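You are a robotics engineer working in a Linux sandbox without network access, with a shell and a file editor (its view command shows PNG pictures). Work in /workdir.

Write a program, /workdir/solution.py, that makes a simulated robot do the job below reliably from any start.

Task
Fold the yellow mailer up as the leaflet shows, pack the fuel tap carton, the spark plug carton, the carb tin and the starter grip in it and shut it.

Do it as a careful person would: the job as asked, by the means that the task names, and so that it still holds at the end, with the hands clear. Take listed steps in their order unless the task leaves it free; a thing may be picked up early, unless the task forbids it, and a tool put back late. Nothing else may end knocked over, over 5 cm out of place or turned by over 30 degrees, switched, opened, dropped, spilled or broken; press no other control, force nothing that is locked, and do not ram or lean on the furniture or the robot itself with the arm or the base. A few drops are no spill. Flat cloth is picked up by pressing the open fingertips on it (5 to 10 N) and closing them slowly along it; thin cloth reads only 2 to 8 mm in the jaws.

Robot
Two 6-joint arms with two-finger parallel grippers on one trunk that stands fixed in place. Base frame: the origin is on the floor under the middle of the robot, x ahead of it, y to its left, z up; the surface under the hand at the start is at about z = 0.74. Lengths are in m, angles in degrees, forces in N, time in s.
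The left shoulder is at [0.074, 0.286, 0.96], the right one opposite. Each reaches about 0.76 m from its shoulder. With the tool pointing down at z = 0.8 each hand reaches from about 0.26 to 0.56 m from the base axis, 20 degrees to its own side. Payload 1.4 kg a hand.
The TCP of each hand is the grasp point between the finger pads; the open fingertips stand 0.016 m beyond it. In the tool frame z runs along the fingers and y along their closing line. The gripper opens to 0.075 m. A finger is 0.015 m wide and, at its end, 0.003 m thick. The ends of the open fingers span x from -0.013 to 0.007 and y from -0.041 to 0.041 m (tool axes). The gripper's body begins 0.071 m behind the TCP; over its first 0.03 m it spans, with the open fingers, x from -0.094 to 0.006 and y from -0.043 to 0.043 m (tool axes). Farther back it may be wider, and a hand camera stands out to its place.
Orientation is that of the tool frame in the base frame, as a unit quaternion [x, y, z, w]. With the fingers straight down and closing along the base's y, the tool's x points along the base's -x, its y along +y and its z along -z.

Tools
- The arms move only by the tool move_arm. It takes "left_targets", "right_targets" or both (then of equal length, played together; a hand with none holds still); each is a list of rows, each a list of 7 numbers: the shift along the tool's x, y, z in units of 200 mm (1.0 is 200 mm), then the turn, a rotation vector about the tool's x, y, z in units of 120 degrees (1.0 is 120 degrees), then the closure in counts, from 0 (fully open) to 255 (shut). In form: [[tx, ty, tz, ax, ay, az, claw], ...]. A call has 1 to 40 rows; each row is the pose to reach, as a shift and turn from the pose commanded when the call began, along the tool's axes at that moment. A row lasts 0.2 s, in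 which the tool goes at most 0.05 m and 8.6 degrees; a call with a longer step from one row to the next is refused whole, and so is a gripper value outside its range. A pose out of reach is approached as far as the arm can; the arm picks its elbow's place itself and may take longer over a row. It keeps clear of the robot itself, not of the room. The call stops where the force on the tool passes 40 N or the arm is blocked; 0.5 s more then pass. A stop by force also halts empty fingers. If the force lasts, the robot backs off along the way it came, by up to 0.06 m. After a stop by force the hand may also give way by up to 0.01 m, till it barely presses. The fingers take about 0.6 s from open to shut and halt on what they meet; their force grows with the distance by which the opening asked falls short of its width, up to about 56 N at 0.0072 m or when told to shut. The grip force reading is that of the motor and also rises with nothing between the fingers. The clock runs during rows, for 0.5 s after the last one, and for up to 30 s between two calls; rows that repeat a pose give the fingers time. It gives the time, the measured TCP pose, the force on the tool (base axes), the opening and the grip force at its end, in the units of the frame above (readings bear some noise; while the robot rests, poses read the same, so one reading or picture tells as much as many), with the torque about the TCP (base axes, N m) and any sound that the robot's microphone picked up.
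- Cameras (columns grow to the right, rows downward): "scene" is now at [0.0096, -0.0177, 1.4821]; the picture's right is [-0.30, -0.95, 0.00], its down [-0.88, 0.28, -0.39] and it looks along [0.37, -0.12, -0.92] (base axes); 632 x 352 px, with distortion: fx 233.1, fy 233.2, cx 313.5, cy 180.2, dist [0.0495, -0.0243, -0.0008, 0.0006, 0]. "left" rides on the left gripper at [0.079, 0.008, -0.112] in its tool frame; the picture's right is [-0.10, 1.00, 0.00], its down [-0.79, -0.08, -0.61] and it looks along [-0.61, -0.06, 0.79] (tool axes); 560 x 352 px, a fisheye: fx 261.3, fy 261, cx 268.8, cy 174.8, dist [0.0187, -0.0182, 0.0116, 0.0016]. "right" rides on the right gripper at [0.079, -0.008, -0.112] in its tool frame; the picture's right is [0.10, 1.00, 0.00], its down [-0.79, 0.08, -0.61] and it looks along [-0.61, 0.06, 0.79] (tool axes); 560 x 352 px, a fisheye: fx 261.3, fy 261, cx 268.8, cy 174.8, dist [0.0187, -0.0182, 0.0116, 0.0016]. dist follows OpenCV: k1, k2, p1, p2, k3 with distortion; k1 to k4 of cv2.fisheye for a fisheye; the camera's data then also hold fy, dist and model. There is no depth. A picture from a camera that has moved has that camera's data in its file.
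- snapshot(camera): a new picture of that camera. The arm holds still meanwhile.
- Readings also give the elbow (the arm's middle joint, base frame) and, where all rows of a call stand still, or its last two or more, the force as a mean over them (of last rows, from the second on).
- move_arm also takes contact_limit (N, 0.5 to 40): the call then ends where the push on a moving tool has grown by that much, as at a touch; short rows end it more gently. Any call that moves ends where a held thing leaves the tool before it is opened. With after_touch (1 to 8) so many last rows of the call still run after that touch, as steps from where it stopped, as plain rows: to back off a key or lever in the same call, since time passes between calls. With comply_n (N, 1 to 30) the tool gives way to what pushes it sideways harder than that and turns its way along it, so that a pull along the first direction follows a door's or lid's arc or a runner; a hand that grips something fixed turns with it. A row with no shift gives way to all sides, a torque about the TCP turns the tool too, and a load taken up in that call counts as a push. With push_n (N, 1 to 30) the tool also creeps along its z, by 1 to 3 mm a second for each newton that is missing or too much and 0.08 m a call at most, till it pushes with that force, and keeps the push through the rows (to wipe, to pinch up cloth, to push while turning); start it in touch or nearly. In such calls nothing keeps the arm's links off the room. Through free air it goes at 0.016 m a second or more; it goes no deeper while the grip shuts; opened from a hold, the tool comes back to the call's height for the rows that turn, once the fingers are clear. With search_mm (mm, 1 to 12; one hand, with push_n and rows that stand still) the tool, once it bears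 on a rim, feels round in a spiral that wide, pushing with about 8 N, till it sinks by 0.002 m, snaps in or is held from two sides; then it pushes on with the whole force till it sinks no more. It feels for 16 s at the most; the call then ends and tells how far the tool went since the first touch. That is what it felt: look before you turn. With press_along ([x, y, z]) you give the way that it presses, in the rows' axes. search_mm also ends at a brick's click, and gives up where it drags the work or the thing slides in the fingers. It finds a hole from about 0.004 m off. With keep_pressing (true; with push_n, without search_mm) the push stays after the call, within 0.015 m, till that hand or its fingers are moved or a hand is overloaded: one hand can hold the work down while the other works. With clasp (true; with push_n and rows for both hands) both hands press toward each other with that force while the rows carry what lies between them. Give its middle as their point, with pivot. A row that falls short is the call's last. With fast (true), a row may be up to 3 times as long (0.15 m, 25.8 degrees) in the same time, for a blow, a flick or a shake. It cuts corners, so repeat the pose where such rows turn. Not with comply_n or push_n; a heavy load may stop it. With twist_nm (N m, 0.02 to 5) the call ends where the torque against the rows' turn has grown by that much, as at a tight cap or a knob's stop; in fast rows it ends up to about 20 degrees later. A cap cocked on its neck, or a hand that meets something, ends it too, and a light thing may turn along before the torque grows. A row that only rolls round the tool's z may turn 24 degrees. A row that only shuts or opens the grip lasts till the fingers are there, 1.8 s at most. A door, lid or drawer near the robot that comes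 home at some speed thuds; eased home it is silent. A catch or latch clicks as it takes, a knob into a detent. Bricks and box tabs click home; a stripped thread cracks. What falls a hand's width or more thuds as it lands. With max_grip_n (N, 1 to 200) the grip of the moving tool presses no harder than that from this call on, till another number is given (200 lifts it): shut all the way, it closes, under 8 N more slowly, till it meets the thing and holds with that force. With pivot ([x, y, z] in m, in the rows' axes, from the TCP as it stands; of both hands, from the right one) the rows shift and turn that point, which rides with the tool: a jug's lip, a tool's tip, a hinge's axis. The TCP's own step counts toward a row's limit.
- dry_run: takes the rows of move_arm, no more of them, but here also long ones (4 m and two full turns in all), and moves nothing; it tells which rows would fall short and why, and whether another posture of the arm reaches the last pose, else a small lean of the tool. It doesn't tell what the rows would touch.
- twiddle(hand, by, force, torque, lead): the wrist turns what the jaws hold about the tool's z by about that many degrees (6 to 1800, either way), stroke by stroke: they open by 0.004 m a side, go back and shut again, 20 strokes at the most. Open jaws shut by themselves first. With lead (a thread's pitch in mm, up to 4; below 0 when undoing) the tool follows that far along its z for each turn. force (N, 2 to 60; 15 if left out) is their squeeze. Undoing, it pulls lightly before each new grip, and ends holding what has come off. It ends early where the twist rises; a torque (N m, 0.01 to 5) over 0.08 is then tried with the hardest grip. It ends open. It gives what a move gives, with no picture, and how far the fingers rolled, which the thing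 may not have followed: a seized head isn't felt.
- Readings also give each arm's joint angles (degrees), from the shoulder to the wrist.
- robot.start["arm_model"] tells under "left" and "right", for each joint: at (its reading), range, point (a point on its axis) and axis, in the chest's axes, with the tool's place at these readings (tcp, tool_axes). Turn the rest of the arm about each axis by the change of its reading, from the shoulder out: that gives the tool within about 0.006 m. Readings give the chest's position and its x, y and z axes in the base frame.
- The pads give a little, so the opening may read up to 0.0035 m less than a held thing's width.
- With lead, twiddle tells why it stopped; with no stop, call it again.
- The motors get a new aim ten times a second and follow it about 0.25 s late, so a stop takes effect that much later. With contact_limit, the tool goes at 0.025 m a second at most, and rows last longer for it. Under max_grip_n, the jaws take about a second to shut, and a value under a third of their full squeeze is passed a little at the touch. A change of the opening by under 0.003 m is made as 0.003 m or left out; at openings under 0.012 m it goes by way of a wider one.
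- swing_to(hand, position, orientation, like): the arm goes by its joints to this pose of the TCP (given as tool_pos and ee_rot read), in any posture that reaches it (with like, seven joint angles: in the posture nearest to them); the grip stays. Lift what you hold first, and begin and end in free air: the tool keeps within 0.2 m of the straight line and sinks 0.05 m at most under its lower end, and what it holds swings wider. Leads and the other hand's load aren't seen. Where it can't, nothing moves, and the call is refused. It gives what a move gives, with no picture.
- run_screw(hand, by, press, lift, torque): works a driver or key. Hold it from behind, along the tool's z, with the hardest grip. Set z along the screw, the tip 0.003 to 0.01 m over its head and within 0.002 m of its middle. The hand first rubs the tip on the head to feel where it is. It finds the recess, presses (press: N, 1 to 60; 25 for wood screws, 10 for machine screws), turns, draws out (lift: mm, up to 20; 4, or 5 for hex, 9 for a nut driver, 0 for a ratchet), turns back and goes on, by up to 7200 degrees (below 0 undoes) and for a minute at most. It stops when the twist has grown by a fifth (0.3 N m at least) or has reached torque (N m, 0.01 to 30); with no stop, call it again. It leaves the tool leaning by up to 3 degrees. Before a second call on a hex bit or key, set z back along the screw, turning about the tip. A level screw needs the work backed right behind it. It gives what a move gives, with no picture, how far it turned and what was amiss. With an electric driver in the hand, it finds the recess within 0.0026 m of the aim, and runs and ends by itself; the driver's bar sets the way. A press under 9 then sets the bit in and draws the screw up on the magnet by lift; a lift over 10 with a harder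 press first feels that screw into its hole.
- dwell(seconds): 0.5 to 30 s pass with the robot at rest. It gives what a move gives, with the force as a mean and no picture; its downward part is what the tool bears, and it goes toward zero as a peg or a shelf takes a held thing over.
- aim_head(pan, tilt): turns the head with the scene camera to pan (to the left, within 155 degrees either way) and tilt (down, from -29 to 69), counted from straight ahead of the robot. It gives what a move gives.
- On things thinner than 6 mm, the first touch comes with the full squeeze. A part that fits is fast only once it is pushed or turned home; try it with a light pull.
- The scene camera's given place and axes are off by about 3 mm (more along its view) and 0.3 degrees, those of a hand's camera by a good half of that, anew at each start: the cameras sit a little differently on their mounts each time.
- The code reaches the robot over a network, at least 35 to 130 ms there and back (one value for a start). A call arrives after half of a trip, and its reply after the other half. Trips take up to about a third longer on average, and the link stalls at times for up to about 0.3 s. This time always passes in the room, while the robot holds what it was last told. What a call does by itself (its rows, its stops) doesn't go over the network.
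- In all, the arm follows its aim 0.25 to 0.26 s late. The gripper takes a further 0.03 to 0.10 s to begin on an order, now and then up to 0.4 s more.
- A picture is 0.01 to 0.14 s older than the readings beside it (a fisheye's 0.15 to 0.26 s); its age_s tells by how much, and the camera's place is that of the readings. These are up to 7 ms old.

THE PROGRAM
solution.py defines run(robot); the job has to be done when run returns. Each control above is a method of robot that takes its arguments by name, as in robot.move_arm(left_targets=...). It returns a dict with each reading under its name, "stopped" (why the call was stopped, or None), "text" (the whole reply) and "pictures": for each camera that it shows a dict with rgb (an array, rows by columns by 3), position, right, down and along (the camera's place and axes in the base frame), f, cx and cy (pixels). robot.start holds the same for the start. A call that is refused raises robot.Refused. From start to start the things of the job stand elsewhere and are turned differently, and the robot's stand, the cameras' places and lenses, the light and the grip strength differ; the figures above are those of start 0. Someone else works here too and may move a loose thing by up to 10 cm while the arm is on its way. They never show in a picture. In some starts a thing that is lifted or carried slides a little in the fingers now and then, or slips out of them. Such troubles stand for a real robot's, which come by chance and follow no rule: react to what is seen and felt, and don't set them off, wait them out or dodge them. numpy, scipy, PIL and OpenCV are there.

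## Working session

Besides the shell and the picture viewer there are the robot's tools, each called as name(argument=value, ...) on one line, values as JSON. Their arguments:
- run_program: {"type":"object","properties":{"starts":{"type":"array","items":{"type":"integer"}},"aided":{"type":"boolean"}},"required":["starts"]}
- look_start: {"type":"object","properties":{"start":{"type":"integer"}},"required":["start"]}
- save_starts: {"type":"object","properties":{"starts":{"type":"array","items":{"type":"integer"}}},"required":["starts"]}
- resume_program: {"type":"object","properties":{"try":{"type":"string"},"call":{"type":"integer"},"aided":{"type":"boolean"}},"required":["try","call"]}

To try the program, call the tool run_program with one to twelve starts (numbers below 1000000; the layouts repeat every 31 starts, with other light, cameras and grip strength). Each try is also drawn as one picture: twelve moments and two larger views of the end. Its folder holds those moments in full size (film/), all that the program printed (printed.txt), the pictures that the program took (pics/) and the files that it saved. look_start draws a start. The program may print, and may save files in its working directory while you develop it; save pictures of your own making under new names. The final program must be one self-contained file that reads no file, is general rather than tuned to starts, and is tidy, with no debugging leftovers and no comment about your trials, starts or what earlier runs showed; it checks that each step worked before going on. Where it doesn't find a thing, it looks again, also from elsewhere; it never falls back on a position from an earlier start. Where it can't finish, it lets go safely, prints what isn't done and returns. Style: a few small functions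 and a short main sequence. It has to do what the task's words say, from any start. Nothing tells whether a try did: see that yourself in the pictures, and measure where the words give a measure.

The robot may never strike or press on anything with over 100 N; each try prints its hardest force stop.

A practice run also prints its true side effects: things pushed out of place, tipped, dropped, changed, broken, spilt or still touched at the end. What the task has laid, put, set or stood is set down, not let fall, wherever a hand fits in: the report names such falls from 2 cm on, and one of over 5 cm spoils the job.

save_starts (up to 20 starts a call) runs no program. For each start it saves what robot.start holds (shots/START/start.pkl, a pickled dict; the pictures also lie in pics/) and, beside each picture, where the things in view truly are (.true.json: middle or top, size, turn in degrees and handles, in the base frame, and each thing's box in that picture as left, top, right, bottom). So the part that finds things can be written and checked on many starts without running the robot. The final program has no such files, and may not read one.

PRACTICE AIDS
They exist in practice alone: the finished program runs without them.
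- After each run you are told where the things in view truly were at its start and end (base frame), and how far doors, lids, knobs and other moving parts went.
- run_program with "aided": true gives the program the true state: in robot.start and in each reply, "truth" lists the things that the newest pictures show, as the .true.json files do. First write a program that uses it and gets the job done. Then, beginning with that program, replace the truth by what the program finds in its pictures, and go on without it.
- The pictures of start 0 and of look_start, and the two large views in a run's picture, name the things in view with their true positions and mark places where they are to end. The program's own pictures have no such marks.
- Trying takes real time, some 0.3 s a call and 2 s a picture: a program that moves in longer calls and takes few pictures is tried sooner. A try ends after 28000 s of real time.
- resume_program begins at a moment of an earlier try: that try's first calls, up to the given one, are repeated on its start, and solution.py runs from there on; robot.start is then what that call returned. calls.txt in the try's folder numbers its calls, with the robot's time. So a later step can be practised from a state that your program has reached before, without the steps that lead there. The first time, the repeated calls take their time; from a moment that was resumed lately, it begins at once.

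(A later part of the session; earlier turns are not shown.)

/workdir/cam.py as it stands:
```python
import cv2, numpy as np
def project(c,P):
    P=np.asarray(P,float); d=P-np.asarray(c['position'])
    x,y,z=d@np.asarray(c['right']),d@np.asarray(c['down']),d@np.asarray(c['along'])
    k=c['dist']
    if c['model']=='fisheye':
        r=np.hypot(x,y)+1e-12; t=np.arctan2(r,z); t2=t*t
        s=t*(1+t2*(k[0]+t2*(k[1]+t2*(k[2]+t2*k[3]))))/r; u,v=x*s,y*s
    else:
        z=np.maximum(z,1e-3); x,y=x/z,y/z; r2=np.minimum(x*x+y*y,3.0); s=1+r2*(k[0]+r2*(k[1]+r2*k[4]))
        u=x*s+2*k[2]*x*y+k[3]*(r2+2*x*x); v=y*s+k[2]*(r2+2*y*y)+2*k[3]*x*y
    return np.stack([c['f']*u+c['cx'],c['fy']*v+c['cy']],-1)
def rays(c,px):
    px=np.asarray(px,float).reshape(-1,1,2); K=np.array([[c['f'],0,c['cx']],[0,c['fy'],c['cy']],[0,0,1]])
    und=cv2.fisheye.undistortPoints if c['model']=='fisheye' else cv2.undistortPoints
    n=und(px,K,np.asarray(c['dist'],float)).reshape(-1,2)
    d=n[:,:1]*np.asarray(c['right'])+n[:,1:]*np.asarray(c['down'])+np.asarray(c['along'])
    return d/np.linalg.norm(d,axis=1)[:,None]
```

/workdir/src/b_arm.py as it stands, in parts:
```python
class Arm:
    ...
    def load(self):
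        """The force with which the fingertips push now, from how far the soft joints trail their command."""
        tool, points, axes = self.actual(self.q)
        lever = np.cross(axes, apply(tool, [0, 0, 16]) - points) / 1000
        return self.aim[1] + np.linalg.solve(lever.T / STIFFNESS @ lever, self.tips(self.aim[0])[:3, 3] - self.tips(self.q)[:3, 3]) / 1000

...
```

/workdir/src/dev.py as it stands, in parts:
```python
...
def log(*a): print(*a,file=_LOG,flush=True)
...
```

run_program(starts=[0,1,13,14,15,17,20,30], aided=true)

```text
start 0: the program ran to its end; ended at 45 s after 46 calls; force stops 0; side effects: none; picture: runs/060_start0/film.png
truly, at the start (base frame, m): yellow mailer middle [0.275, -0.074, 0.741], turned -75.0 degrees; fuel tap carton middle [0.272, -0.419, 0.751], turned -132.0 degrees; yellow mailer inside top [0.279, -0.073, 0.743], turned -75.0 degrees; spark plug carton middle [0.213, 0.213, 0.751], turned -33.0 degrees; carb tin middle [0.365, -0.356, 0.749], turned -113.0 degrees; starter grip middle [0.441, 0.219, 0.749], turned 50.0 degrees; yellow mailer left outer wall middle [0.239, 0.062, 0.741], turned to 0.0 degrees (shut 90.0, open 0.0); yellow mailer right wall top middle [0.319, -0.243, 0.741], turned to 0.0 degrees (shut 90.0, open 0.0); yellow mailer right outer wall middle [0.31, -0.209, 0.741], turned to 0.0 degrees (shut 90.0, open 0.0); yellow mailer right inner wall middle [0.328, -0.276, 0.741], turned to 0.0 degrees (shut 90.0, open 0.0); yellow mailer left wall top middle [0.23, 0.095, 0.741], turned to 0.0 degrees (shut 90.0, open 0.0); yellow mailer left back ear middle [0.334, 0.081, 0.741], turned to 0.0 degrees (shut 90.0, open 0.0); yellow mailer left inner wall middle [0.222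, 0.129, 0.741], turned to 0.0 degrees (shut 90.0, open 0.0); yellow mailer right front ear middle [0.215, -0.229, 0.741], turned to -0.0 degrees (shut 90.0, open 0.0); yellow mailer right back ear middle [0.403, -0.18, 0.741], turned to 0.0 degrees (shut 90.0, open 0.0); yellow mailer left front ear middle [0.147, 0.032, 0.741], turned to -0.0 degrees (shut 90.0, open 0.0)
truly, at the end (base frame, m): yellow mailer middle [0.275, -0.074, 0.741], turned -75.0 degrees; fuel tap carton middle [0.272, -0.419, 0.751], turned -132.0 degrees; yellow mailer inside top [0.279, -0.073, 0.743], turned -75.0 degrees; spark plug carton middle [0.213, 0.213, 0.751], turned -33.0 degrees; carb tin middle [0.365, -0.356, 0.749], turned -113.0 degrees; starter grip middle [0.441, 0.219, 0.749], turned 50.0 degrees; yellow mailer right inner wall middle [0.328, -0.276, 0.741], turned to 0.0 degrees (shut 90.0, open 0.0); yellow mailer right wall top middle [0.319, -0.243, 0.741], turned to 0.0 degrees (shut 90.0, open 0.0); yellow mailer right front ear middle [0.215, -0.229, 0.741], turned to -0.0 degrees (shut 90.0, open 0.0); yellow mailer right outer wall middle [0.31, -0.209, 0.741], turned to 0.0 degrees (shut 90.0, open 0.0); yellow mailer right back ear middle [0.403, -0.18, 0.741], turned to 0.0 degrees (shut 90.0, open 0.0); yellow mailer left inner wall middle [0.222, 0.129, 0.741], turned to 0.0 degrees (shut 90.0, open 0.0); mailer leaflet middle [0.64, -0.425, 0.873], turned -91.0 degrees; yellow mailer left wall top middle [0.23, 0.095, 0.741], turned to 0.0 degrees (shut 90.0, open 0.0); yellow mailer front wall middle [0.18, -0.099, 0.741], turned to 0.0 degrees (shut 90.0, open 0.0); yellow mailer left back ear middle [0.334, 0.081, 0.741], turned to 0.0 degrees (shut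 90.0, open 0.0)
truly, parts that move: yellow mailer left outer wall turns from 90 (shut) to 0 (open) degrees: 0 at the start, 0 to 0 on the way, 0 at the end; yellow mailer right wall top turns from 90 (shut) to 0 (open) degrees: 0 at the start, 0 to 0 on the way, 0 at the end; yellow mailer right outer wall turns from 90 (shut) to 0 (open) degrees: 0 at the start, 0 to 0 on the way, 0 at the end; yellow mailer right inner wall turns from 90 (shut) to 0 (open) degrees: 0 at the start, 0 to 0 on the way, 0 at the end; yellow mailer left wall top turns from 90 (shut) to 0 (open) degrees: 0 at the start, 0 to 0 on the way, 0 at the end; yellow mailer left back ear turns from 90 (shut) to 0 (open) degrees: 0 at the start, 0 to 0 on the way, 0 at the end; yellow mailer left inner wall turns from 90 (shut) to 0 (open) degrees: 0 at the start, 0 to 0 on the way, 0 at the end; yellow mailer right front ear turns from 90 (shut) to 0 (open) degrees: -0 at the start, -0 to -0 on the way, -0 at the end

start 1: the program ran to its end; ended at 45 s after 46 calls; force stops 0; side effects: none; picture: runs/060_start1/film.png
truly, at the start (base frame, m): yellow mailer middle [0.438, -0.121, 0.741], turned -61.0 degrees; fuel tap carton middle [0.428, -0.42, 0.751], turned 70.0 degrees; yellow mailer inside top [0.441, -0.119, 0.743], turned -61.0 degrees; spark plug carton middle [0.565, 0.249, 0.751], turned 67.0 degrees; carb tin middle [0.675, -0.349, 0.749], turned 90.0 degrees; starter grip middle [0.436, 0.194, 0.749], turned -48.0 degrees; yellow mailer left inner wall middle [0.338, 0.063, 0.741], turned to 0.0 degrees (shut 90.0, open 0.0); yellow mailer left wall top middle [0.354, 0.033, 0.741], turned to 0.0 degrees (shut 90.0, open 0.0); yellow mailer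 left front ear middle [0.288, -0.049, 0.741], turned to -0.0 degrees (shut 90.0, open 0.0); yellow mailer left outer wall middle [0.371, 0.002, 0.741], turned to 0.0 degrees (shut 90.0, open 0.0); yellow mailer front wall middle [0.352, -0.168, 0.741], turned to 0.0 degrees (shut 90.0, open 0.0); yellow mailer right front ear middle [0.417, -0.286, 0.741], turned to -0.0 degrees (shut 90.0, open 0.0); yellow mailer left back ear middle [0.458, 0.044, 0.741], turned to 0.0 degrees (shut 90.0, open 0.0); yellow mailer right outer wall middle [0.505, -0.244, 0.741], turned to 0.0 degrees (shut 90.0, open 0.0); yellow mailer right wall top middle [0.521, -0.275, 0.741], turned to 0.0 degrees (shut 90.0, open 0.0); yellow mailer right inner wall middle [0.538, -0.305, 0.741], turned to 0.0 degrees (shut 90.0, open 0.0)
truly, at the end (base frame, m): yellow mailer middle [0.438, -0.121, 0.741], turned -61.0 degrees; fuel tap carton middle [0.428, -0.42, 0.751], turned 70.0 degrees; yellow mailer inside top [0.441, -0.119, 0.743], turned -61.0 degrees; spark plug carton middle [0.565, 0.249, 0.751], turned 67.0 degrees; carb tin middle [0.675, -0.349, 0.749], turned 90.0 degrees; starter grip middle [0.436, 0.194, 0.749], turned -48.0 degrees; yellow mailer right front ear middle [0.417, -0.286, 0.741], turned to -0.0 degrees (shut 90.0, open 0.0); yellow mailer front wall middle [0.352, -0.168, 0.741], turned to 0.0 degrees (shut 90.0, open 0.0); yellow mailer right wall top middle [0.521, -0.275, 0.741], turned to 0.0 degrees (shut 90.0, open 0.0); yellow mailer right inner wall middle [0.538, -0.305, 0.741], turned to 0.0 degrees (shut 90.0, open 0.0); yellow mailer right outer wall middle [0.505, -0.244, 0.741], turned to 0.0 degrees (shut 90.0, open 0.0); yellow mailer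 left inner wall middle [0.338, 0.063, 0.741], turned to 0.0 degrees (shut 90.0, open 0.0); yellow mailer left front ear middle [0.288, -0.049, 0.741], turned to -0.0 degrees (shut 90.0, open 0.0); yellow mailer right back ear middle [0.587, -0.193, 0.741], turned to 0.0 degrees (shut 90.0, open 0.0)
truly, parts that move: yellow mailer left inner wall turns from 90 (shut) to 0 (open) degrees: 0 at the start, 0 to 0 on the way, 0 at the end; yellow mailer left wall top turns from 90 (shut) to 0 (open) degrees: 0 at the start, 0 to 0 on the way, 0 at the end; yellow mailer left front ear turns from 90 (shut) to 0 (open) degrees: -0 at the start, -0 to -0 on the way, -0 at the end; yellow mailer left outer wall turns from 90 (shut) to 0 (open) degrees: 0 at the start, 0 to 0 on the way, 0 at the end; yellow mailer front wall turns from 90 (shut) to 0 (open) degrees: 0 at the start, 0 to 0 on the way, 0 at the end; yellow mailer right front ear turns from 90 (shut) to 0 (open) degrees: -0 at the start, -0 to -0 on the way, -0 at the end; yellow mailer left back ear turns from 90 (shut) to 0 (open) degrees: 0 at the start, 0 to 0 on the way, 0 at the end; yellow mailer right outer wall turns from 90 (shut) to 0 (open) degrees: 0 at the start, 0 to 0 on the way, 0 at the end

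start 13: the program ran to its end; ended at 44 s after 46 calls; force stops 0; side effects: none; picture: runs/060_start13/film.png
truly, at the start (base frame, m): yellow mailer middle [0.281, 0.028, 0.741], turned -96.0 degrees; fuel tap carton middle [0.289, -0.314, 0.751], turned -173.0 degrees; yellow mailer inside top [0.284, 0.028, 0.743], turned -96.0 degrees; spark plug carton middle [0.277, 0.352, 0.751], turned 123.0 degrees; carb tin middle [0.453, -0.195, 0.749], turned 143.0 degrees; starter grip middle [0.424, 0.349, 0.749], turned -23.0 degrees; yellow mailer left wall top middle [0.3, 0.202, 0.741], turned to 0.0 degrees (shut 90.0, open 0.0); yellow mailer left outer wall middle [0.296, 0.168, 0.741], turned to 0.0 degrees (shut 90.0, open 0.0); yellow mailer left inner wall middle [0.303, 0.236, 0.741], turned to 0.0 degrees (shut 90.0, open 0.0); yellow mailer left back ear middle [0.391, 0.152, 0.741], turned to 0.0 degrees (shut 90.0, open 0.0); yellow mailer right outer wall middle [0.265, -0.111, 0.741], turned to 0.0 degrees (shut 90.0, open 0.0); yellow mailer right wall top middle [0.261, -0.145, 0.741], turned to 0.0 degrees (shut 90.0, open 0.0); yellow mailer right front ear middle [0.17, -0.095, 0.741], turned to -0.0 degrees (shut 90.0, open 0.0); yellow mailer front wall middle [0.183, 0.039, 0.741], turned to 0.0 degrees (shut 90.0, open 0.0); yellow mailer right back ear middle [0.362, -0.116, 0.741], turned to 0.0 degrees (shut 90.0, open 0.0); yellow mailer back wall middle [0.378, 0.018, 0.741], turned to -0.0 degrees (shut 90.0, open 0.0)
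truly, at the end (base frame, m): yellow mailer middle [0.281, 0.028, 0.741], turned -96.0 degrees; fuel tap carton middle [0.289, -0.314, 0.751], turned -173.0 degrees; yellow mailer inside top [0.284, 0.028, 0.743], turned -96.0 degrees; spark plug carton middle [0.277, 0.352, 0.751], turned 123.0 degrees; carb tin middle [0.453, -0.195, 0.749], turned 143.0 degrees; starter grip middle [0.424, 0.349, 0.749], turned -23.0 degrees; yellow mailer left inner wall middle [0.303, 0.236, 0.741], turned to 0.0 degrees (shut 90.0, open 0.0); yellow mailer left wall top middle [0.3, 0.202, 0.741], turned to 0.0 degrees (shut 90.0, open 0.0); yellow mailer right inner wall middle [0.258, -0.18, 0.741], turned to 0.0 degrees (shut 90.0, open 0.0); yellow mailer left outer wall middle [0.296, 0.168, 0.741], turned to 0.0 degrees (shut 90.0, open 0.0); yellow mailer left front ear middle [0.199, 0.173, 0.741], turned to -0.0 degrees (shut 90.0, open 0.0); yellow mailer right wall top middle [0.261, -0.145, 0.741], turned to 0.0 degrees (shut 90.0, open 0.0); yellow mailer left back ear middle [0.391, 0.152, 0.741], turned to 0.0 degrees (shut 90.0, open 0.0); yellow mailer right outer wall middle [0.265, -0.111, 0.741], turned to 0.0 degrees (shut 90.0, open 0.0); yellow mailer right back ear middle [0.362, -0.116, 0.741], turned to 0.0 degrees (shut 90.0, open 0.0); yellow mailer right front ear middle [0.17, -0.095, 0.741], turned to -0.0 degrees (shut 90.0, open 0.0)
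truly, parts that move: yellow mailer left wall top turns from 90 (shut) to 0 (open) degrees: 0 at the start, 0 to 0 on the way, 0 at the end; yellow mailer left outer wall turns from 90 (shut) to 0 (open) degrees: 0 at the start, 0 to 0 on the way, 0 at the end; yellow mailer left inner wall turns from 90 (shut) to 0 (open) degrees: 0 at the start, 0 to 0 on the way, 0 at the end; yellow mailer left back ear turns from 90 (shut) to 0 (open) degrees: 0 at the start, 0 to 0 on the way, 0 at the end; yellow mailer right outer wall turns from 90 (shut) to 0 (open) degrees: 0 at the start, 0 to 0 on the way, 0 at the end; yellow mailer right wall top turns from 90 (shut) to 0 (open) degrees: 0 at the start, 0 to 0 on the way, 0 at the end; yellow mailer right front ear turns from 90 (shut) to 0 (open) degrees: -0 at the start, -0 to -0 on the way, -0 at the end; yellow mailer front wall turns from 90 (shut) to 0 (open) degrees: 0 at the start, 0 to 0 on the way, 0 at the end

start 14: the program ran to its end; ended at 41 s after 46 calls; force stops 0; side effects: none; picture: runs/060_start14/film.png
truly, at the start (base frame, m): yellow mailer middle [0.463, -0.017, 0.741], turned -2.0 degrees; fuel tap carton middle [0.383, -0.252, 0.751], turned -1.0 degrees; yellow mailer inside top [0.463, -0.013, 0.743], turned -2.0 degrees; spark plug carton middle [0.207, 0.263, 0.751], turned 37.0 degrees; carb tin middle [0.475, -0.263, 0.749], turned 67.0 degrees; starter grip middle [0.427, 0.416, 0.749], turned 110.0 degrees; yellow mailer left front ear middle [0.325, -0.109, 0.741], turned to -0.0 degrees (shut 90.0, open 0.0); yellow mailer left outer wall middle [0.323, -0.012, 0.741], turned to 0.0 degrees (shut 90.0, open 0.0); yellow mailer left wall top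 middle [0.288, -0.011, 0.741], turned to 0.0 degrees (shut 90.0, open 0.0); yellow mailer left inner wall middle [0.254, -0.01, 0.741], turned to 0.0 degrees (shut 90.0, open 0.0); yellow mailer front wall middle [0.46, -0.115, 0.741], turned to 0.0 degrees (shut 90.0, open 0.0); yellow mailer left lid wing middle [0.349, 0.183, 0.741], turned to 0.0 degrees (shut 90.0, open 0.0); yellow mailer left back ear middle [0.332, 0.084, 0.741], turned to 0.0 degrees (shut 90.0, open 0.0); yellow mailer lid middle [0.469, 0.177, 0.741], turned to 0.0 degrees (shut 90.0, open 0.0); yellow mailer back wall middle [0.466, 0.081, 0.741], turned to -0.0 degrees (shut 90.0, open 0.0); yellow mailer tuck flap middle [0.472, 0.27, 0.741], turned to -0.0 degrees (shut 90.0, open 0.0)
truly, at the end (base frame, m): yellow mailer middle [0.463, -0.017, 0.741], turned -2.0 degrees; fuel tap carton middle [0.383, -0.252, 0.751], turned -1.0 degrees; yellow mailer inside top [0.463, -0.013, 0.743], turned -2.0 degrees; spark plug carton middle [0.207, 0.263, 0.751], turned 37.0 degrees; carb tin middle [0.475, -0.263, 0.749], turned 67.0 degrees; starter grip middle [0.427, 0.416, 0.749], turned 110.0 degrees; yellow mailer tuck flap middle [0.472, 0.27, 0.741], turned to -0.0 degrees (shut 90.0, open 0.0); yellow mailer left lid wing middle [0.349, 0.183, 0.741], turned to 0.0 degrees (shut 90.0, open 0.0); yellow mailer lid middle [0.469, 0.177, 0.741], turned to 0.0 degrees (shut 90.0, open 0.0); yellow mailer left front ear middle [0.325, -0.109, 0.741], turned to -0.0 degrees (shut 90.0, open 0.0); yellow mailer left back ear middle [0.332, 0.084, 0.741], turned to 0.0 degrees (shut 90.0, open 0.0); yellow mailer front wall middle [0.46, -0.115, 0.741], turned to 0.0 degrees (shut 90.0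, open 0.0); yellow mailer back wall middle [0.466, 0.081, 0.741], turned to -0.0 degrees (shut 90.0, open 0.0)
truly, parts that move: yellow mailer left front ear turns from 90 (shut) to 0 (open) degrees: -0 at the start, -0 to -0 on the way, -0 at the end; yellow mailer left outer wall turns from 90 (shut) to 0 (open) degrees: 0 at the start, 0 to 0 on the way, 0 at the end; yellow mailer left wall top turns from 90 (shut) to 0 (open) degrees: 0 at the start, 0 to 0 on the way, 0 at the end; yellow mailer left inner wall turns from 90 (shut) to 0 (open) degrees: 0 at the start, 0 to 0 on the way, 0 at the end; yellow mailer front wall turns from 90 (shut) to 0 (open) degrees: 0 at the start, 0 to 0 on the way, 0 at the end; yellow mailer left lid wing turns from 90 (shut) to 0 (open) degrees: 0 at the start, 0 to 0 on the way, 0 at the end; yellow mailer left back ear turns from 90 (shut) to 0 (open) degrees: 0 at the start, 0 to 0 on the way, 0 at the end; yellow mailer lid turns from 90 (shut) to 0 (open) degrees: 0 at the start, 0 to 0 on the way, 0 at the end

start 15: the program ran to its end; ended at 42 s after 46 calls; force stops 0; side effects: none; picture: runs/060_start15/film.png
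truly, at the start (base frame, m): yellow mailer middle [0.39, -0.007, 0.741], turned -73.0 degrees; fuel tap carton middle [0.405, -0.303, 0.751], turned -86.0 degrees; yellow mailer inside top [0.393, -0.006, 0.743], turned -73.0 degrees; spark plug carton middle [0.525, 0.305, 0.751], turned -111.0 degrees; carb tin middle [0.601, -0.168, 0.749], turned 131.0 degrees; starter grip middle [0.295, 0.336, 0.749], turned 158.0 degrees; yellow mailer left inner wall middle [0.328, 0.193, 0.741], turned to 0.0 degrees (shut 90.0, open 0.0); yellow mailer left wall top middle [0.338, 0.16, 0.741], turned to 0.0 degrees (shut 90.0, open 0.0); yellow mailer left outer wall middle [0.348, 0.127, 0.741], turned to 0.0 degrees (shut 90.0, open 0.0); yellow mailer left back ear middle [0.442, 0.15, 0.741], turned to 0.0 degrees (shut 90.0, open 0.0); yellow mailer left front ear middle [0.257, 0.093, 0.741], turned to -0.0 degrees (shut 90.0, open 0.0); yellow mailer left lid wing middle [0.541, 0.166, 0.741], turned to 0.0 degrees (shut 90.0, open 0.0); yellow mailer back wall middle [0.483, 0.022, 0.741], turned to -0.0 degrees (shut 90.0, open 0.0); yellow mailer front wall middle [0.296, -0.036, 0.741], turned to 0.0 degrees (shut 90.0, open 0.0); yellow mailer lid middle [0.575, 0.05, 0.741], turned to -0.0 degrees (shut 90.0, open 0.0); yellow mailer right front ear middle [0.337, -0.164, 0.741], turned to -0.0 degrees (shut 90.0, open 0.0)
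truly, at the end (base frame, m): yellow mailer middle [0.39, -0.007, 0.741], turned -73.0 degrees; fuel tap carton middle [0.405, -0.303, 0.751], turned -86.0 degrees; yellow mailer inside top [0.393, -0.006, 0.743], turned -73.0 degrees; spark plug carton middle [0.525, 0.305, 0.751], turned -111.0 degrees; carb tin middle [0.601, -0.168, 0.749], turned 131.0 degrees; starter grip middle [0.295, 0.336, 0.749], turned 158.0 degrees; yellow mailer left inner wall middle [0.328, 0.193, 0.741], turned to 0.0 degrees (shut 90.0, open 0.0); yellow mailer right front ear middle [0.337, -0.164, 0.741], turned to -0.0 degrees (shut 90.0, open 0.0); yellow mailer left wall top middle [0.338, 0.16, 0.741], turned to 0.0 degrees (shut 90.0, open 0.0); yellow mailer right inner wall middle [0.451, -0.207, 0.741], turned to 0.0 degrees (shut 90.0, open 0.0); yellow mailer right wall top middle [0.441, -0.174, 0.741], turned to 0.0 degrees (shut 90.0, open 0.0); yellow mailer left outer wall middle [0.348, 0.127, 0.741], turned to 0.0 degrees (shut 90.0, open 0.0); yellow mailer left back ear middle [0.442, 0.15, 0.741], turned to 0.0 degrees (shut 90.0, open 0.0); yellow mailer right outer wall middle [0.431, -0.141, 0.741], turned to 0.0 degrees (shut 90.0, open 0.0); yellow mailer left front ear middle [0.257, 0.093, 0.741], turned to -0.0 degrees (shut 90.0, open 0.0); yellow mailer left lid wing middle [0.541, 0.166, 0.741], turned to 0.0 degrees (shut 90.0, open 0.0)
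truly, parts that move: yellow mailer left inner wall turns from 90 (shut) to 0 (open) degrees: 0 at the start, 0 to 0 on the way, 0 at the end; yellow mailer left wall top turns from 90 (shut) to 0 (open) degrees: 0 at the start, 0 to 0 on the way, 0 at the end; yellow mailer left outer wall turns from 90 (shut) to 0 (open) degrees: 0 at the start, 0 to 0 on the way, 0 at the end; yellow mailer left back ear turns from 90 (shut) to 0 (open) degrees: 0 at the start, 0 to 0 on the way, 0 at the end; yellow mailer left front ear turns from 90 (shut) to 0 (open) degrees: -0 at the start, -0 to -0 on the way, -0 at the end; yellow mailer left lid wing turns from 90 (shut) to 0 (open) degrees: 0 at the start, 0 to 0 on the way, 0 at the end; yellow mailer back wall turns from 90 (shut) to 0 (open) degrees: -0 at the start, -0 to -0 on the way, -0 at the end; yellow mailer front wall turns from 90 (shut) to 0 (open) degrees: 0 at the start, 0 to 0 on the way, 0 at the end

start 17: the program ran to its end; ended at 45 s after 46 calls; force stops 0; side effects: none; picture: runs/060_start17/film.png
truly, at the start (base frame, m): yellow mailer middle [0.398, -0.045, 0.741], turned -33.0 degrees; fuel tap carton middle [0.286, -0.479, 0.751], turned 13.0 degrees; yellow mailer inside top [0.4, -0.042, 0.743], turned -33.0 degrees; spark plug carton middle [0.24, 0.228, 0.751], turned -35.0 degrees; carb tin middle [0.336, -0.315, 0.749], turned 36.0 degrees; starter grip middle [0.243, 0.322, 0.749], turned 179.0 degrees; yellow mailer left back ear middle [0.337, 0.109, 0.741], turned to 0.0 degrees (shut 90.0, open 0.0); yellow mailer left outer wall middle [0.281, 0.031, 0.741], turned to 0.0 degrees (shut 90.0, open 0.0); yellow mailer left wall top middle [0.251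, 0.05, 0.741], turned to 0.0 degrees (shut 90.0, open 0.0); yellow mailer left inner wall middle [0.222, 0.068, 0.741], turned to 0.0 degrees (shut 90.0, open 0.0); yellow mailer left lid wing middle [0.403, 0.185, 0.741], turned to 0.0 degrees (shut 90.0, open 0.0); yellow mailer back wall middle [0.452, 0.037, 0.741], turned to -0.0 degrees (shut 90.0, open 0.0); yellow mailer lid middle [0.504, 0.118, 0.741], turned to 0.0 degrees (shut 90.0, open 0.0); yellow mailer left front ear middle [0.233, -0.053, 0.741], turned to -0.0 degrees (shut 90.0, open 0.0); yellow mailer front wall middle [0.345, -0.127, 0.741], turned to 0.0 degrees (shut 90.0, open 0.0); yellow mailer tuck flap middle [0.554, 0.196, 0.741], turned to -0.0 degrees (shut 90.0, open 0.0)
truly, at the end (base frame, m): yellow mailer middle [0.398, -0.045, 0.741], turned -33.0 degrees; fuel tap carton middle [0.286, -0.479, 0.751], turned 13.0 degrees; yellow mailer inside top [0.4, -0.042, 0.743], turned -33.0 degrees; spark plug carton middle [0.24, 0.228, 0.751], turned -35.0 degrees; carb tin middle [0.336, -0.315, 0.749], turned 36.0 degrees; starter grip middle [0.243, 0.322, 0.749], turned 179.0 degrees; yellow mailer left lid wing middle [0.403, 0.185, 0.741], turned to 0.0 degrees (shut 90.0, open 0.0); yellow mailer right front ear middle [0.459, -0.2, 0.741], turned to -0.0 degrees (shut 90.0, open 0.0); yellow mailer front wall middle [0.345, -0.127, 0.741], turned to 0.0 degrees (shut 90.0, open 0.0); mailer leaflet middle [0.638, -0.44, 0.873], turned -80.0 degrees; yellow mailer left back ear middle [0.337, 0.109, 0.741], turned to 0.0 degrees (shut 90.0, open 0.0); yellow mailer tuck flap middle [0.554, 0.196, 0.741], turned to -0.0 degrees (shut 90.0, open 0.0); yellow mailer left inner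 wall middle [0.222, 0.068, 0.741], turned to 0.0 degrees (shut 90.0, open 0.0); yellow mailer left front ear middle [0.233, -0.053, 0.741], turned to -0.0 degrees (shut 90.0, open 0.0); yellow mailer left wall top middle [0.251, 0.05, 0.741], turned to 0.0 degrees (shut 90.0, open 0.0); yellow mailer lid middle [0.504, 0.118, 0.741], turned to 0.0 degrees (shut 90.0, open 0.0)
truly, parts that move: yellow mailer left back ear turns from 90 (shut) to 0 (open) degrees: 0 at the start, 0 to 0 on the way, 0 at the end; yellow mailer left outer wall turns from 90 (shut) to 0 (open) degrees: 0 at the start, 0 to 0 on the way, 0 at the end; yellow mailer left wall top turns from 90 (shut) to 0 (open) degrees: 0 at the start, 0 to 0 on the way, 0 at the end; yellow mailer left inner wall turns from 90 (shut) to 0 (open) degrees: 0 at the start, 0 to 0 on the way, 0 at the end; yellow mailer left lid wing turns from 90 (shut) to 0 (open) degrees: 0 at the start, 0 to 0 on the way, 0 at the end; yellow mailer back wall turns from 90 (shut) to 0 (open) degrees: -0 at the start, -0 to -0 on the way, -0 at the end; yellow mailer lid turns from 90 (shut) to 0 (open) degrees: 0 at the start, 0 to 0 on the way, 0 at the end; yellow mailer left front ear turns from 90 (shut) to 0 (open) degrees: -0 at the start, -0 to -0 on the way, -0 at the end

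start 20: the program ran to its end; ended at 45 s after 46 calls; force stops 0; side effects: none; picture: runs/060_start20/film.png
truly, at the start (base frame, m): yellow mailer middle [0.411, -0.061, 0.741], turned -89.0 degrees; fuel tap carton middle [0.423, -0.414, 0.751], turned -45.0 degrees; yellow mailer inside top [0.415, -0.061, 0.743], turned -89.0 degrees; spark plug carton middle [0.306, 0.289, 0.751], turned 96.0 degrees; carb tin middle [0.548, -0.286, 0.749], turned -132.0 degrees; starter grip middle [0.581, 0.199, 0.749], turned 118.0 degrees; yellow mailer left front ear middle [0.312, 0.072, 0.741], turned to -0.0 degrees (shut 90.0, open 0.0); yellow mailer front wall middle [0.313, -0.063, 0.741], turned to 0.0 degrees (shut 90.0, open 0.0); yellow mailer left outer wall middle [0.409, 0.079, 0.741], turned to 0.0 degrees (shut 90.0, open 0.0); yellow mailer left wall top middle [0.408, 0.114, 0.741], turned to 0.0 degrees (shut 90.0, open 0.0); yellow mailer left inner wall middle [0.408, 0.148, 0.741], turned to 0.0 degrees (shut 90.0, open 0.0); yellow mailer right front ear middle [0.316, -0.198, 0.741], turned to -0.0 degrees (shut 90.0, open 0.0); yellow mailer right outer wall middle [0.413, -0.201, 0.741], turned to 0.0 degrees (shut 90.0, open 0.0); yellow mailer right wall top middle [0.414, -0.236, 0.741], turned to 0.0 degrees (shut 90.0, open 0.0); yellow mailer left back ear middle [0.506, 0.075, 0.741], turned to 0.0 degrees (shut 90.0, open 0.0); yellow mailer right inner wall middle [0.414, -0.27, 0.741], turned to 0.0 degrees (shut 90.0, open 0.0)
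truly, at the end (base frame, m): yellow mailer middle [0.411, -0.061, 0.741], turned -89.0 degrees; fuel tap carton middle [0.423, -0.414, 0.751], turned -45.0 degrees; yellow mailer inside top [0.415, -0.061, 0.743], turned -89.0 degrees; spark plug carton middle [0.306, 0.289, 0.751], turned 96.0 degrees; carb tin middle [0.548, -0.286, 0.749], turned -132.0 degrees; starter grip middle [0.581, 0.199, 0.749], turned 118.0 degrees; yellow mailer right inner wall middle [0.414, -0.27, 0.741], turned to 0.0 degrees (shut 90.0, open 0.0); yellow mailer right front ear middle [0.316, -0.198, 0.741], turned to -0.0 degrees (shut 90.0, open 0.0); yellow mailer right wall top middle [0.414, -0.236, 0.741], turned to 0.0 degrees (shut 90.0, open 0.0); yellow mailer right outer wall middle [0.413, -0.201, 0.741], turned to 0.0 degrees (shut 90.0, open 0.0); yellow mailer left inner wall middle [0.408, 0.148, 0.741], turned to 0.0 degrees (shut 90.0, open 0.0); yellow mailer right back ear middle [0.51, -0.194, 0.741], turned to 0.0 degrees (shut 90.0, open 0.0); yellow mailer left wall top middle [0.408, 0.114, 0.741], turned to 0.0 degrees (shut 90.0, open 0.0); yellow mailer left front ear middle [0.312, 0.072, 0.741], turned to -0.0 degrees (shut 90.0, open 0.0); yellow mailer front wall middle [0.313, -0.063, 0.741], turned to 0.0 degrees (shut 90.0, open 0.0); yellow mailer left outer wall middle [0.409, 0.079, 0.741], turned to 0.0 degrees (shut 90.0, open 0.0)
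truly, parts that move: yellow mailer left front ear turns from 90 (shut) to 0 (open) degrees: -0 at the start, -0 to -0 on the way, -0 at the end; yellow mailer front wall turns from 90 (shut) to 0 (open) degrees: 0 at the start, 0 to 0 on the way, 0 at the end; yellow mailer left outer wall turns from 90 (shut) to 0 (open) degrees: 0 at the start, 0 to 0 on the way, 0 at the end; yellow mailer left wall top turns from 90 (shut) to 0 (open) degrees: 0 at the start, 0 to 0 on the way, 0 at the end; yellow mailer left inner wall turns from 90 (shut) to 0 (open) degrees: 0 at the start, 0 to 0 on the way, 0 at the end; yellow mailer right front ear turns from 90 (shut) to 0 (open) degrees: -0 at the start, -0 to -0 on the way, -0 at the end; yellow mailer right outer wall turns from 90 (shut) to 0 (open) degrees: 0 at the start, 0 to 0 on the way, 0 at the end; yellow mailer right wall top turns from 90 (shut) to 0 (open) degrees: 0 at the start, 0 to 0 on the way, 0 at the end

start 30: the program ran to its end; ended at 43 s after 46 calls; force stops 0; side effects: none; picture: runs/060_start30/film.png
truly, at the start (base frame, m): yellow mailer middle [0.287, 0.043, 0.741], turned -88.0 degrees; fuel tap carton middle [0.488, -0.163, 0.751], turned 13.0 degrees; yellow mailer inside top [0.291, 0.044, 0.743], turned -88.0 degrees; spark plug carton middle [0.279, 0.381, 0.751], turned -49.0 degrees; carb tin middle [0.425, -0.287, 0.749], turned -100.0 degrees; starter grip middle [0.52, 0.256, 0.749], turned 153.0 degrees; yellow mailer left back ear middle [0.378, 0.182, 0.741], turned to 0.0 degrees (shut 90.0, open 0.0); yellow mailer left outer wall middle [0.281, 0.183, 0.741], turned to 0.0 degrees (shut 90.0, open 0.0); yellow mailer left wall top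 middle [0.28, 0.218, 0.741], turned to 0.0 degrees (shut 90.0, open 0.0); yellow mailer left inner wall middle [0.278, 0.252, 0.741], turned to 0.0 degrees (shut 90.0, open 0.0); yellow mailer left lid wing middle [0.478, 0.172, 0.741], turned to 0.0 degrees (shut 90.0, open 0.0); yellow mailer back wall middle [0.385, 0.047, 0.741], turned to -0.0 degrees (shut 90.0, open 0.0); yellow mailer lid middle [0.481, 0.051, 0.741], turned to -0.0 degrees (shut 90.0, open 0.0); yellow mailer left front ear middle [0.185, 0.174, 0.741], turned to -0.0 degrees (shut 90.0, open 0.0); yellow mailer right outer wall middle [0.293, -0.096, 0.741], turned to 0.0 degrees (shut 90.0, open 0.0); yellow mailer right front ear middle [0.196, -0.095, 0.741], turned to -0.0 degrees (shut 90.0, open 0.0)
truly, at the end (base frame, m): yellow mailer middle [0.287, 0.043, 0.741], turned -88.0 degrees; fuel tap carton middle [0.488, -0.163, 0.751], turned 13.0 degrees; yellow mailer inside top [0.291, 0.044, 0.743], turned -88.0 degrees; spark plug carton middle [0.279, 0.381, 0.751], turned -49.0 degrees; carb tin middle [0.425, -0.287, 0.749], turned -100.0 degrees; starter grip middle [0.52, 0.256, 0.749], turned 153.0 degrees; yellow mailer left inner wall middle [0.278, 0.252, 0.741], turned to 0.0 degrees (shut 90.0, open 0.0); yellow mailer left wall top middle [0.28, 0.218, 0.741], turned to 0.0 degrees (shut 90.0, open 0.0); yellow mailer left outer wall middle [0.281, 0.183, 0.741], turned to 0.0 degrees (shut 90.0, open 0.0); yellow mailer right inner wall middle [0.296, -0.166, 0.741], turned to 0.0 degrees (shut 90.0, open 0.0); yellow mailer left back ear middle [0.378, 0.182, 0.741], turned to 0.0 degrees (shut 90.0, open 0.0); yellow mailer left front ear middle [0.185, 0.174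, 0.741], turned to -0.0 degrees (shut 90.0, open 0.0); yellow mailer right wall top middle [0.294, -0.131, 0.741], turned to 0.0 degrees (shut 90.0, open 0.0); yellow mailer left lid wing middle [0.478, 0.172, 0.741], turned to 0.0 degrees (shut 90.0, open 0.0); yellow mailer right outer wall middle [0.293, -0.096, 0.741], turned to 0.0 degrees (shut 90.0, open 0.0); yellow mailer right front ear middle [0.196, -0.095, 0.741], turned to -0.0 degrees (shut 90.0, open 0.0)
truly, parts that move: yellow mailer left back ear turns from 90 (shut) to 0 (open) degrees: 0 at the start, 0 to 0 on the way, 0 at the end; yellow mailer left outer wall turns from 90 (shut) to 0 (open) degrees: 0 at the start, 0 to 0 on the way, 0 at the end; yellow mailer left wall top turns from 90 (shut) to 0 (open) degrees: 0 at the start, 0 to 0 on the way, 0 at the end; yellow mailer left inner wall turns from 90 (shut) to 0 (open) degrees: 0 at the start, 0 to 0 on the way, 0 at the end; yellow mailer left lid wing turns from 90 (shut) to 0 (open) degrees: 0 at the start, 0 to 0 on the way, 0 at the end; yellow mailer back wall turns from 90 (shut) to 0 (open) degrees: -0 at the start, -0 to -0 on the way, -0 at the end; yellow mailer lid turns from 90 (shut) to 0 (open) degrees: -0 at the start, -0 to -0 on the way, -0 at the end; yellow mailer left front ear turns from 90 (shut) to 0 (open) degrees: -0 at the start, -0 to -0 on the way, -0 at the end
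```

```bash
cd /workdir; ls -d runs/06*; python3 - <<'E'
import cv2,glob,numpy as np
ims=[cv2.imread(sorted(glob.glob(d+'/pics/*scene.png'))[-1]) for d in sorted(glob.glob('runs/06*'))]
cv2.imwrite('v/a.png',np.vstack([np.hstack([i[:300] for i in ims[k:k+2]]) for k in range(0,8,2)]))
E
```

```text
runs/060_start0
runs/060_start1
runs/060_start13
runs/060_start14
runs/060_start15
runs/060_start17
runs/060_start20
runs/060_start30
```

View /workdir/v/a.png

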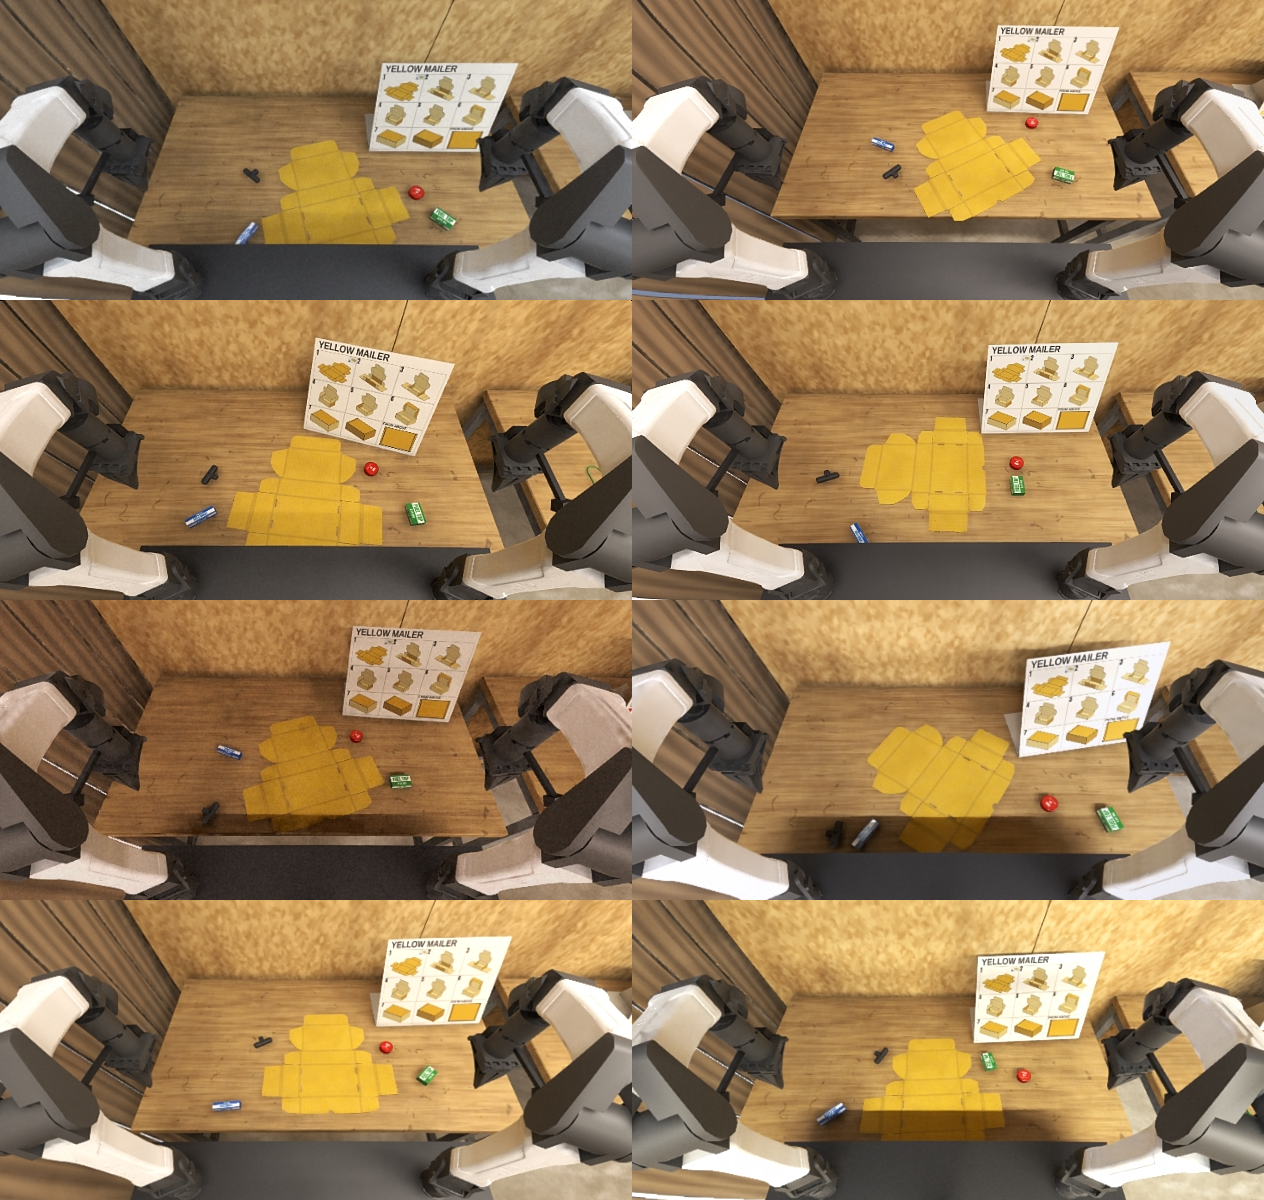

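```bash
cd /workdir && cat > t.py <<'E'
import pickle,cv2,numpy as np
rows=[]
for s,i in ((15,0),(17,0),(15,3),(17,3),(30,4)):
    P=pickle.load(open(f'runs/060_start{s}/pics.pkl','rb')); rgb=P[i]['pic']['rgb']
    if i==0: rgb=cv2.resize(rgb[70:290,130:480],(560,352),interpolation=cv2.INTER_CUBIC)
    else: rgb=rgb[::-1,::-1]
    f=np.log(cv2.GaussianBlur(rgb.astype(np.float32),(0,0),0.8)+4)
    a=f[...,1]-f[...,2]; b=f[...,0]-f[...,1]
    g=lambda x:cv2.applyColorMap(np.clip(x*255,0,255).astype(np.uint8),cv2.COLORMAP_TURBO)
    rows.append(np.hstack([rgb[...,::-1],g(a/2),g(b/1)]))
cv2.imwrite('v/a.png',cv2.resize(np.vstack(rows),None,fx=.75,fy=.75,interpolation=cv2.INTER_AREA))
E
python3 t.py
```

```text
(no output)
```

View /workdir/v/a.png

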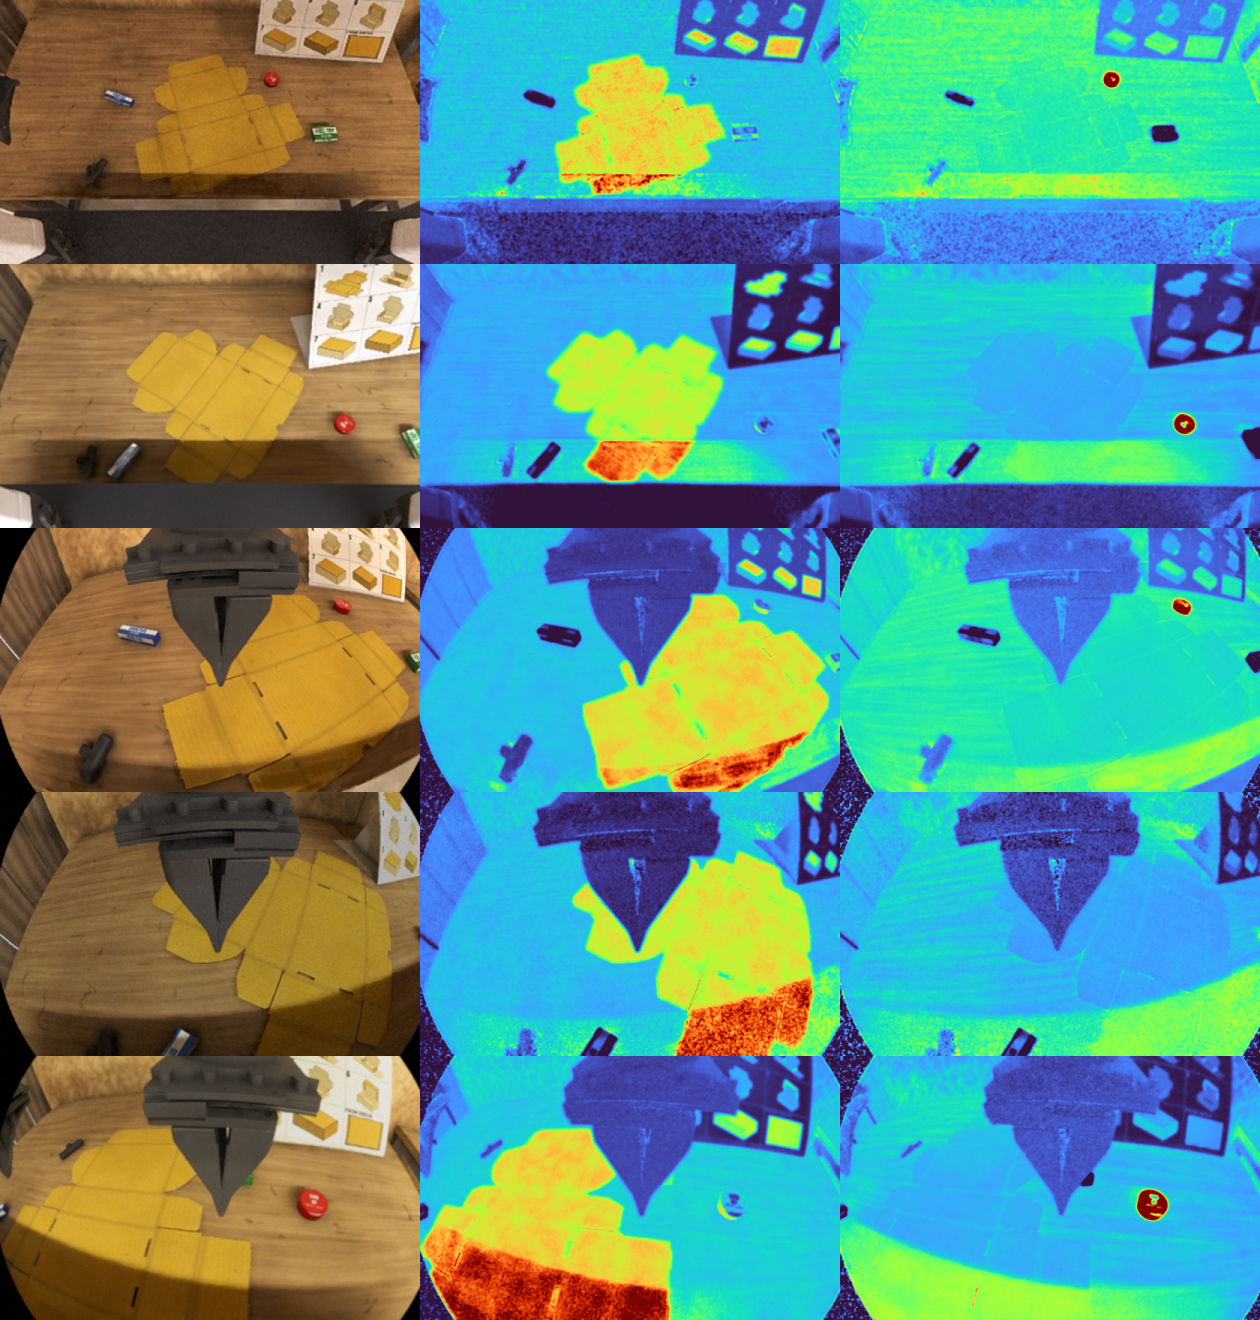

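```bash
cd /workdir && cat > t.py <<'E'
import pickle,cv2,numpy as np
from cam import *
np.set_printoptions(precision=2,suppress=True,linewidth=200)
R={}
for s in range(31):
    st=pickle.load(open(f'shots/{s}/start.pkl','rb'))
    for cam,p in st['pictures'].items():
        f=np.log(cv2.GaussianBlur(p['rgb'].astype(np.float32),(0,0),0.7)+4); a=f[...,1]-f[...,2]; b=f[...,0]-f[...,1]; c=a-1.3*b
        X,Y=np.meshgrid(np.arange(300,620,4),np.arange(-200,500,4)); uv=project(p,np.stack([X,Y,0*X+740],-1).reshape(-1,3)/1000).round().astype(int)
        uv=uv[(uv[:,0]>=0)&(uv[:,0]<a.shape[1])&(uv[:,1]>=0)&(uv[:,1]<352)]; m=np.zeros(a.shape,bool); m[uv[:,1],uv[:,0]]=1
        F=np.stack([a,b,c,a+b,np.exp(f[...,0])/100],-1)
        sel={'card':m&(c>.45)&(b>0),'wood':m&(c<.35)&(a+b>.5)}
        if cam!='scene': g=np.zeros_like(m); g[290:330,220:320]=1; sel['grip']=g
        for k,v in sel.items():
            if v.sum()>200: R.setdefault((k,cam=='scene'),[]).append(np.r_[np.median(F[v],0),F[v][:,2:4].std(0)])
for k,v in R.items(): print(k,*[np.percentile(v,q,0) for q in(0,50,100)],sep='\n   ')
E
python3 t.py
```

```text
('card', True)
   [1.04 0.2  0.74 1.26 1.76 0.07 0.07]
   [1.13 0.24 0.79 1.38 2.12 0.09 0.09]
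   [1.24 0.36 0.91 1.59 2.56 0.12 0.14]
('wood', True)
   [0.38 0.23 0.01 0.63 1.15 0.04 0.04]
   [0.48 0.29 0.09 0.78 1.53 0.05 0.06]
   [0.58 0.39 0.19 0.96 1.94 0.18 0.17]
('card', False)
   [0.88 0.13 0.61 1.05 1.61 0.05 0.07]
   [1.11 0.23 0.82 1.34 2.25 0.08 0.09]
   [1.27 0.32 0.97 1.57 2.59 0.11 0.18]
('wood', False)
   [0.38 0.19 0.01 0.62 1.24 0.03 0.04]
   [0.48 0.27 0.13 0.76 1.69 0.04 0.06]
   [0.61 0.37 0.21 0.95 2.21 0.22 0.27]
('grip', False)
   [-0.05 -0.02 -0.1  -0.05  0.52  0.01  0.02]
   [ 0.06  0.06 -0.01  0.13  0.64  0.03  0.07]
   [0.18 0.15 0.05 0.33 0.93 0.12 0.28]
```

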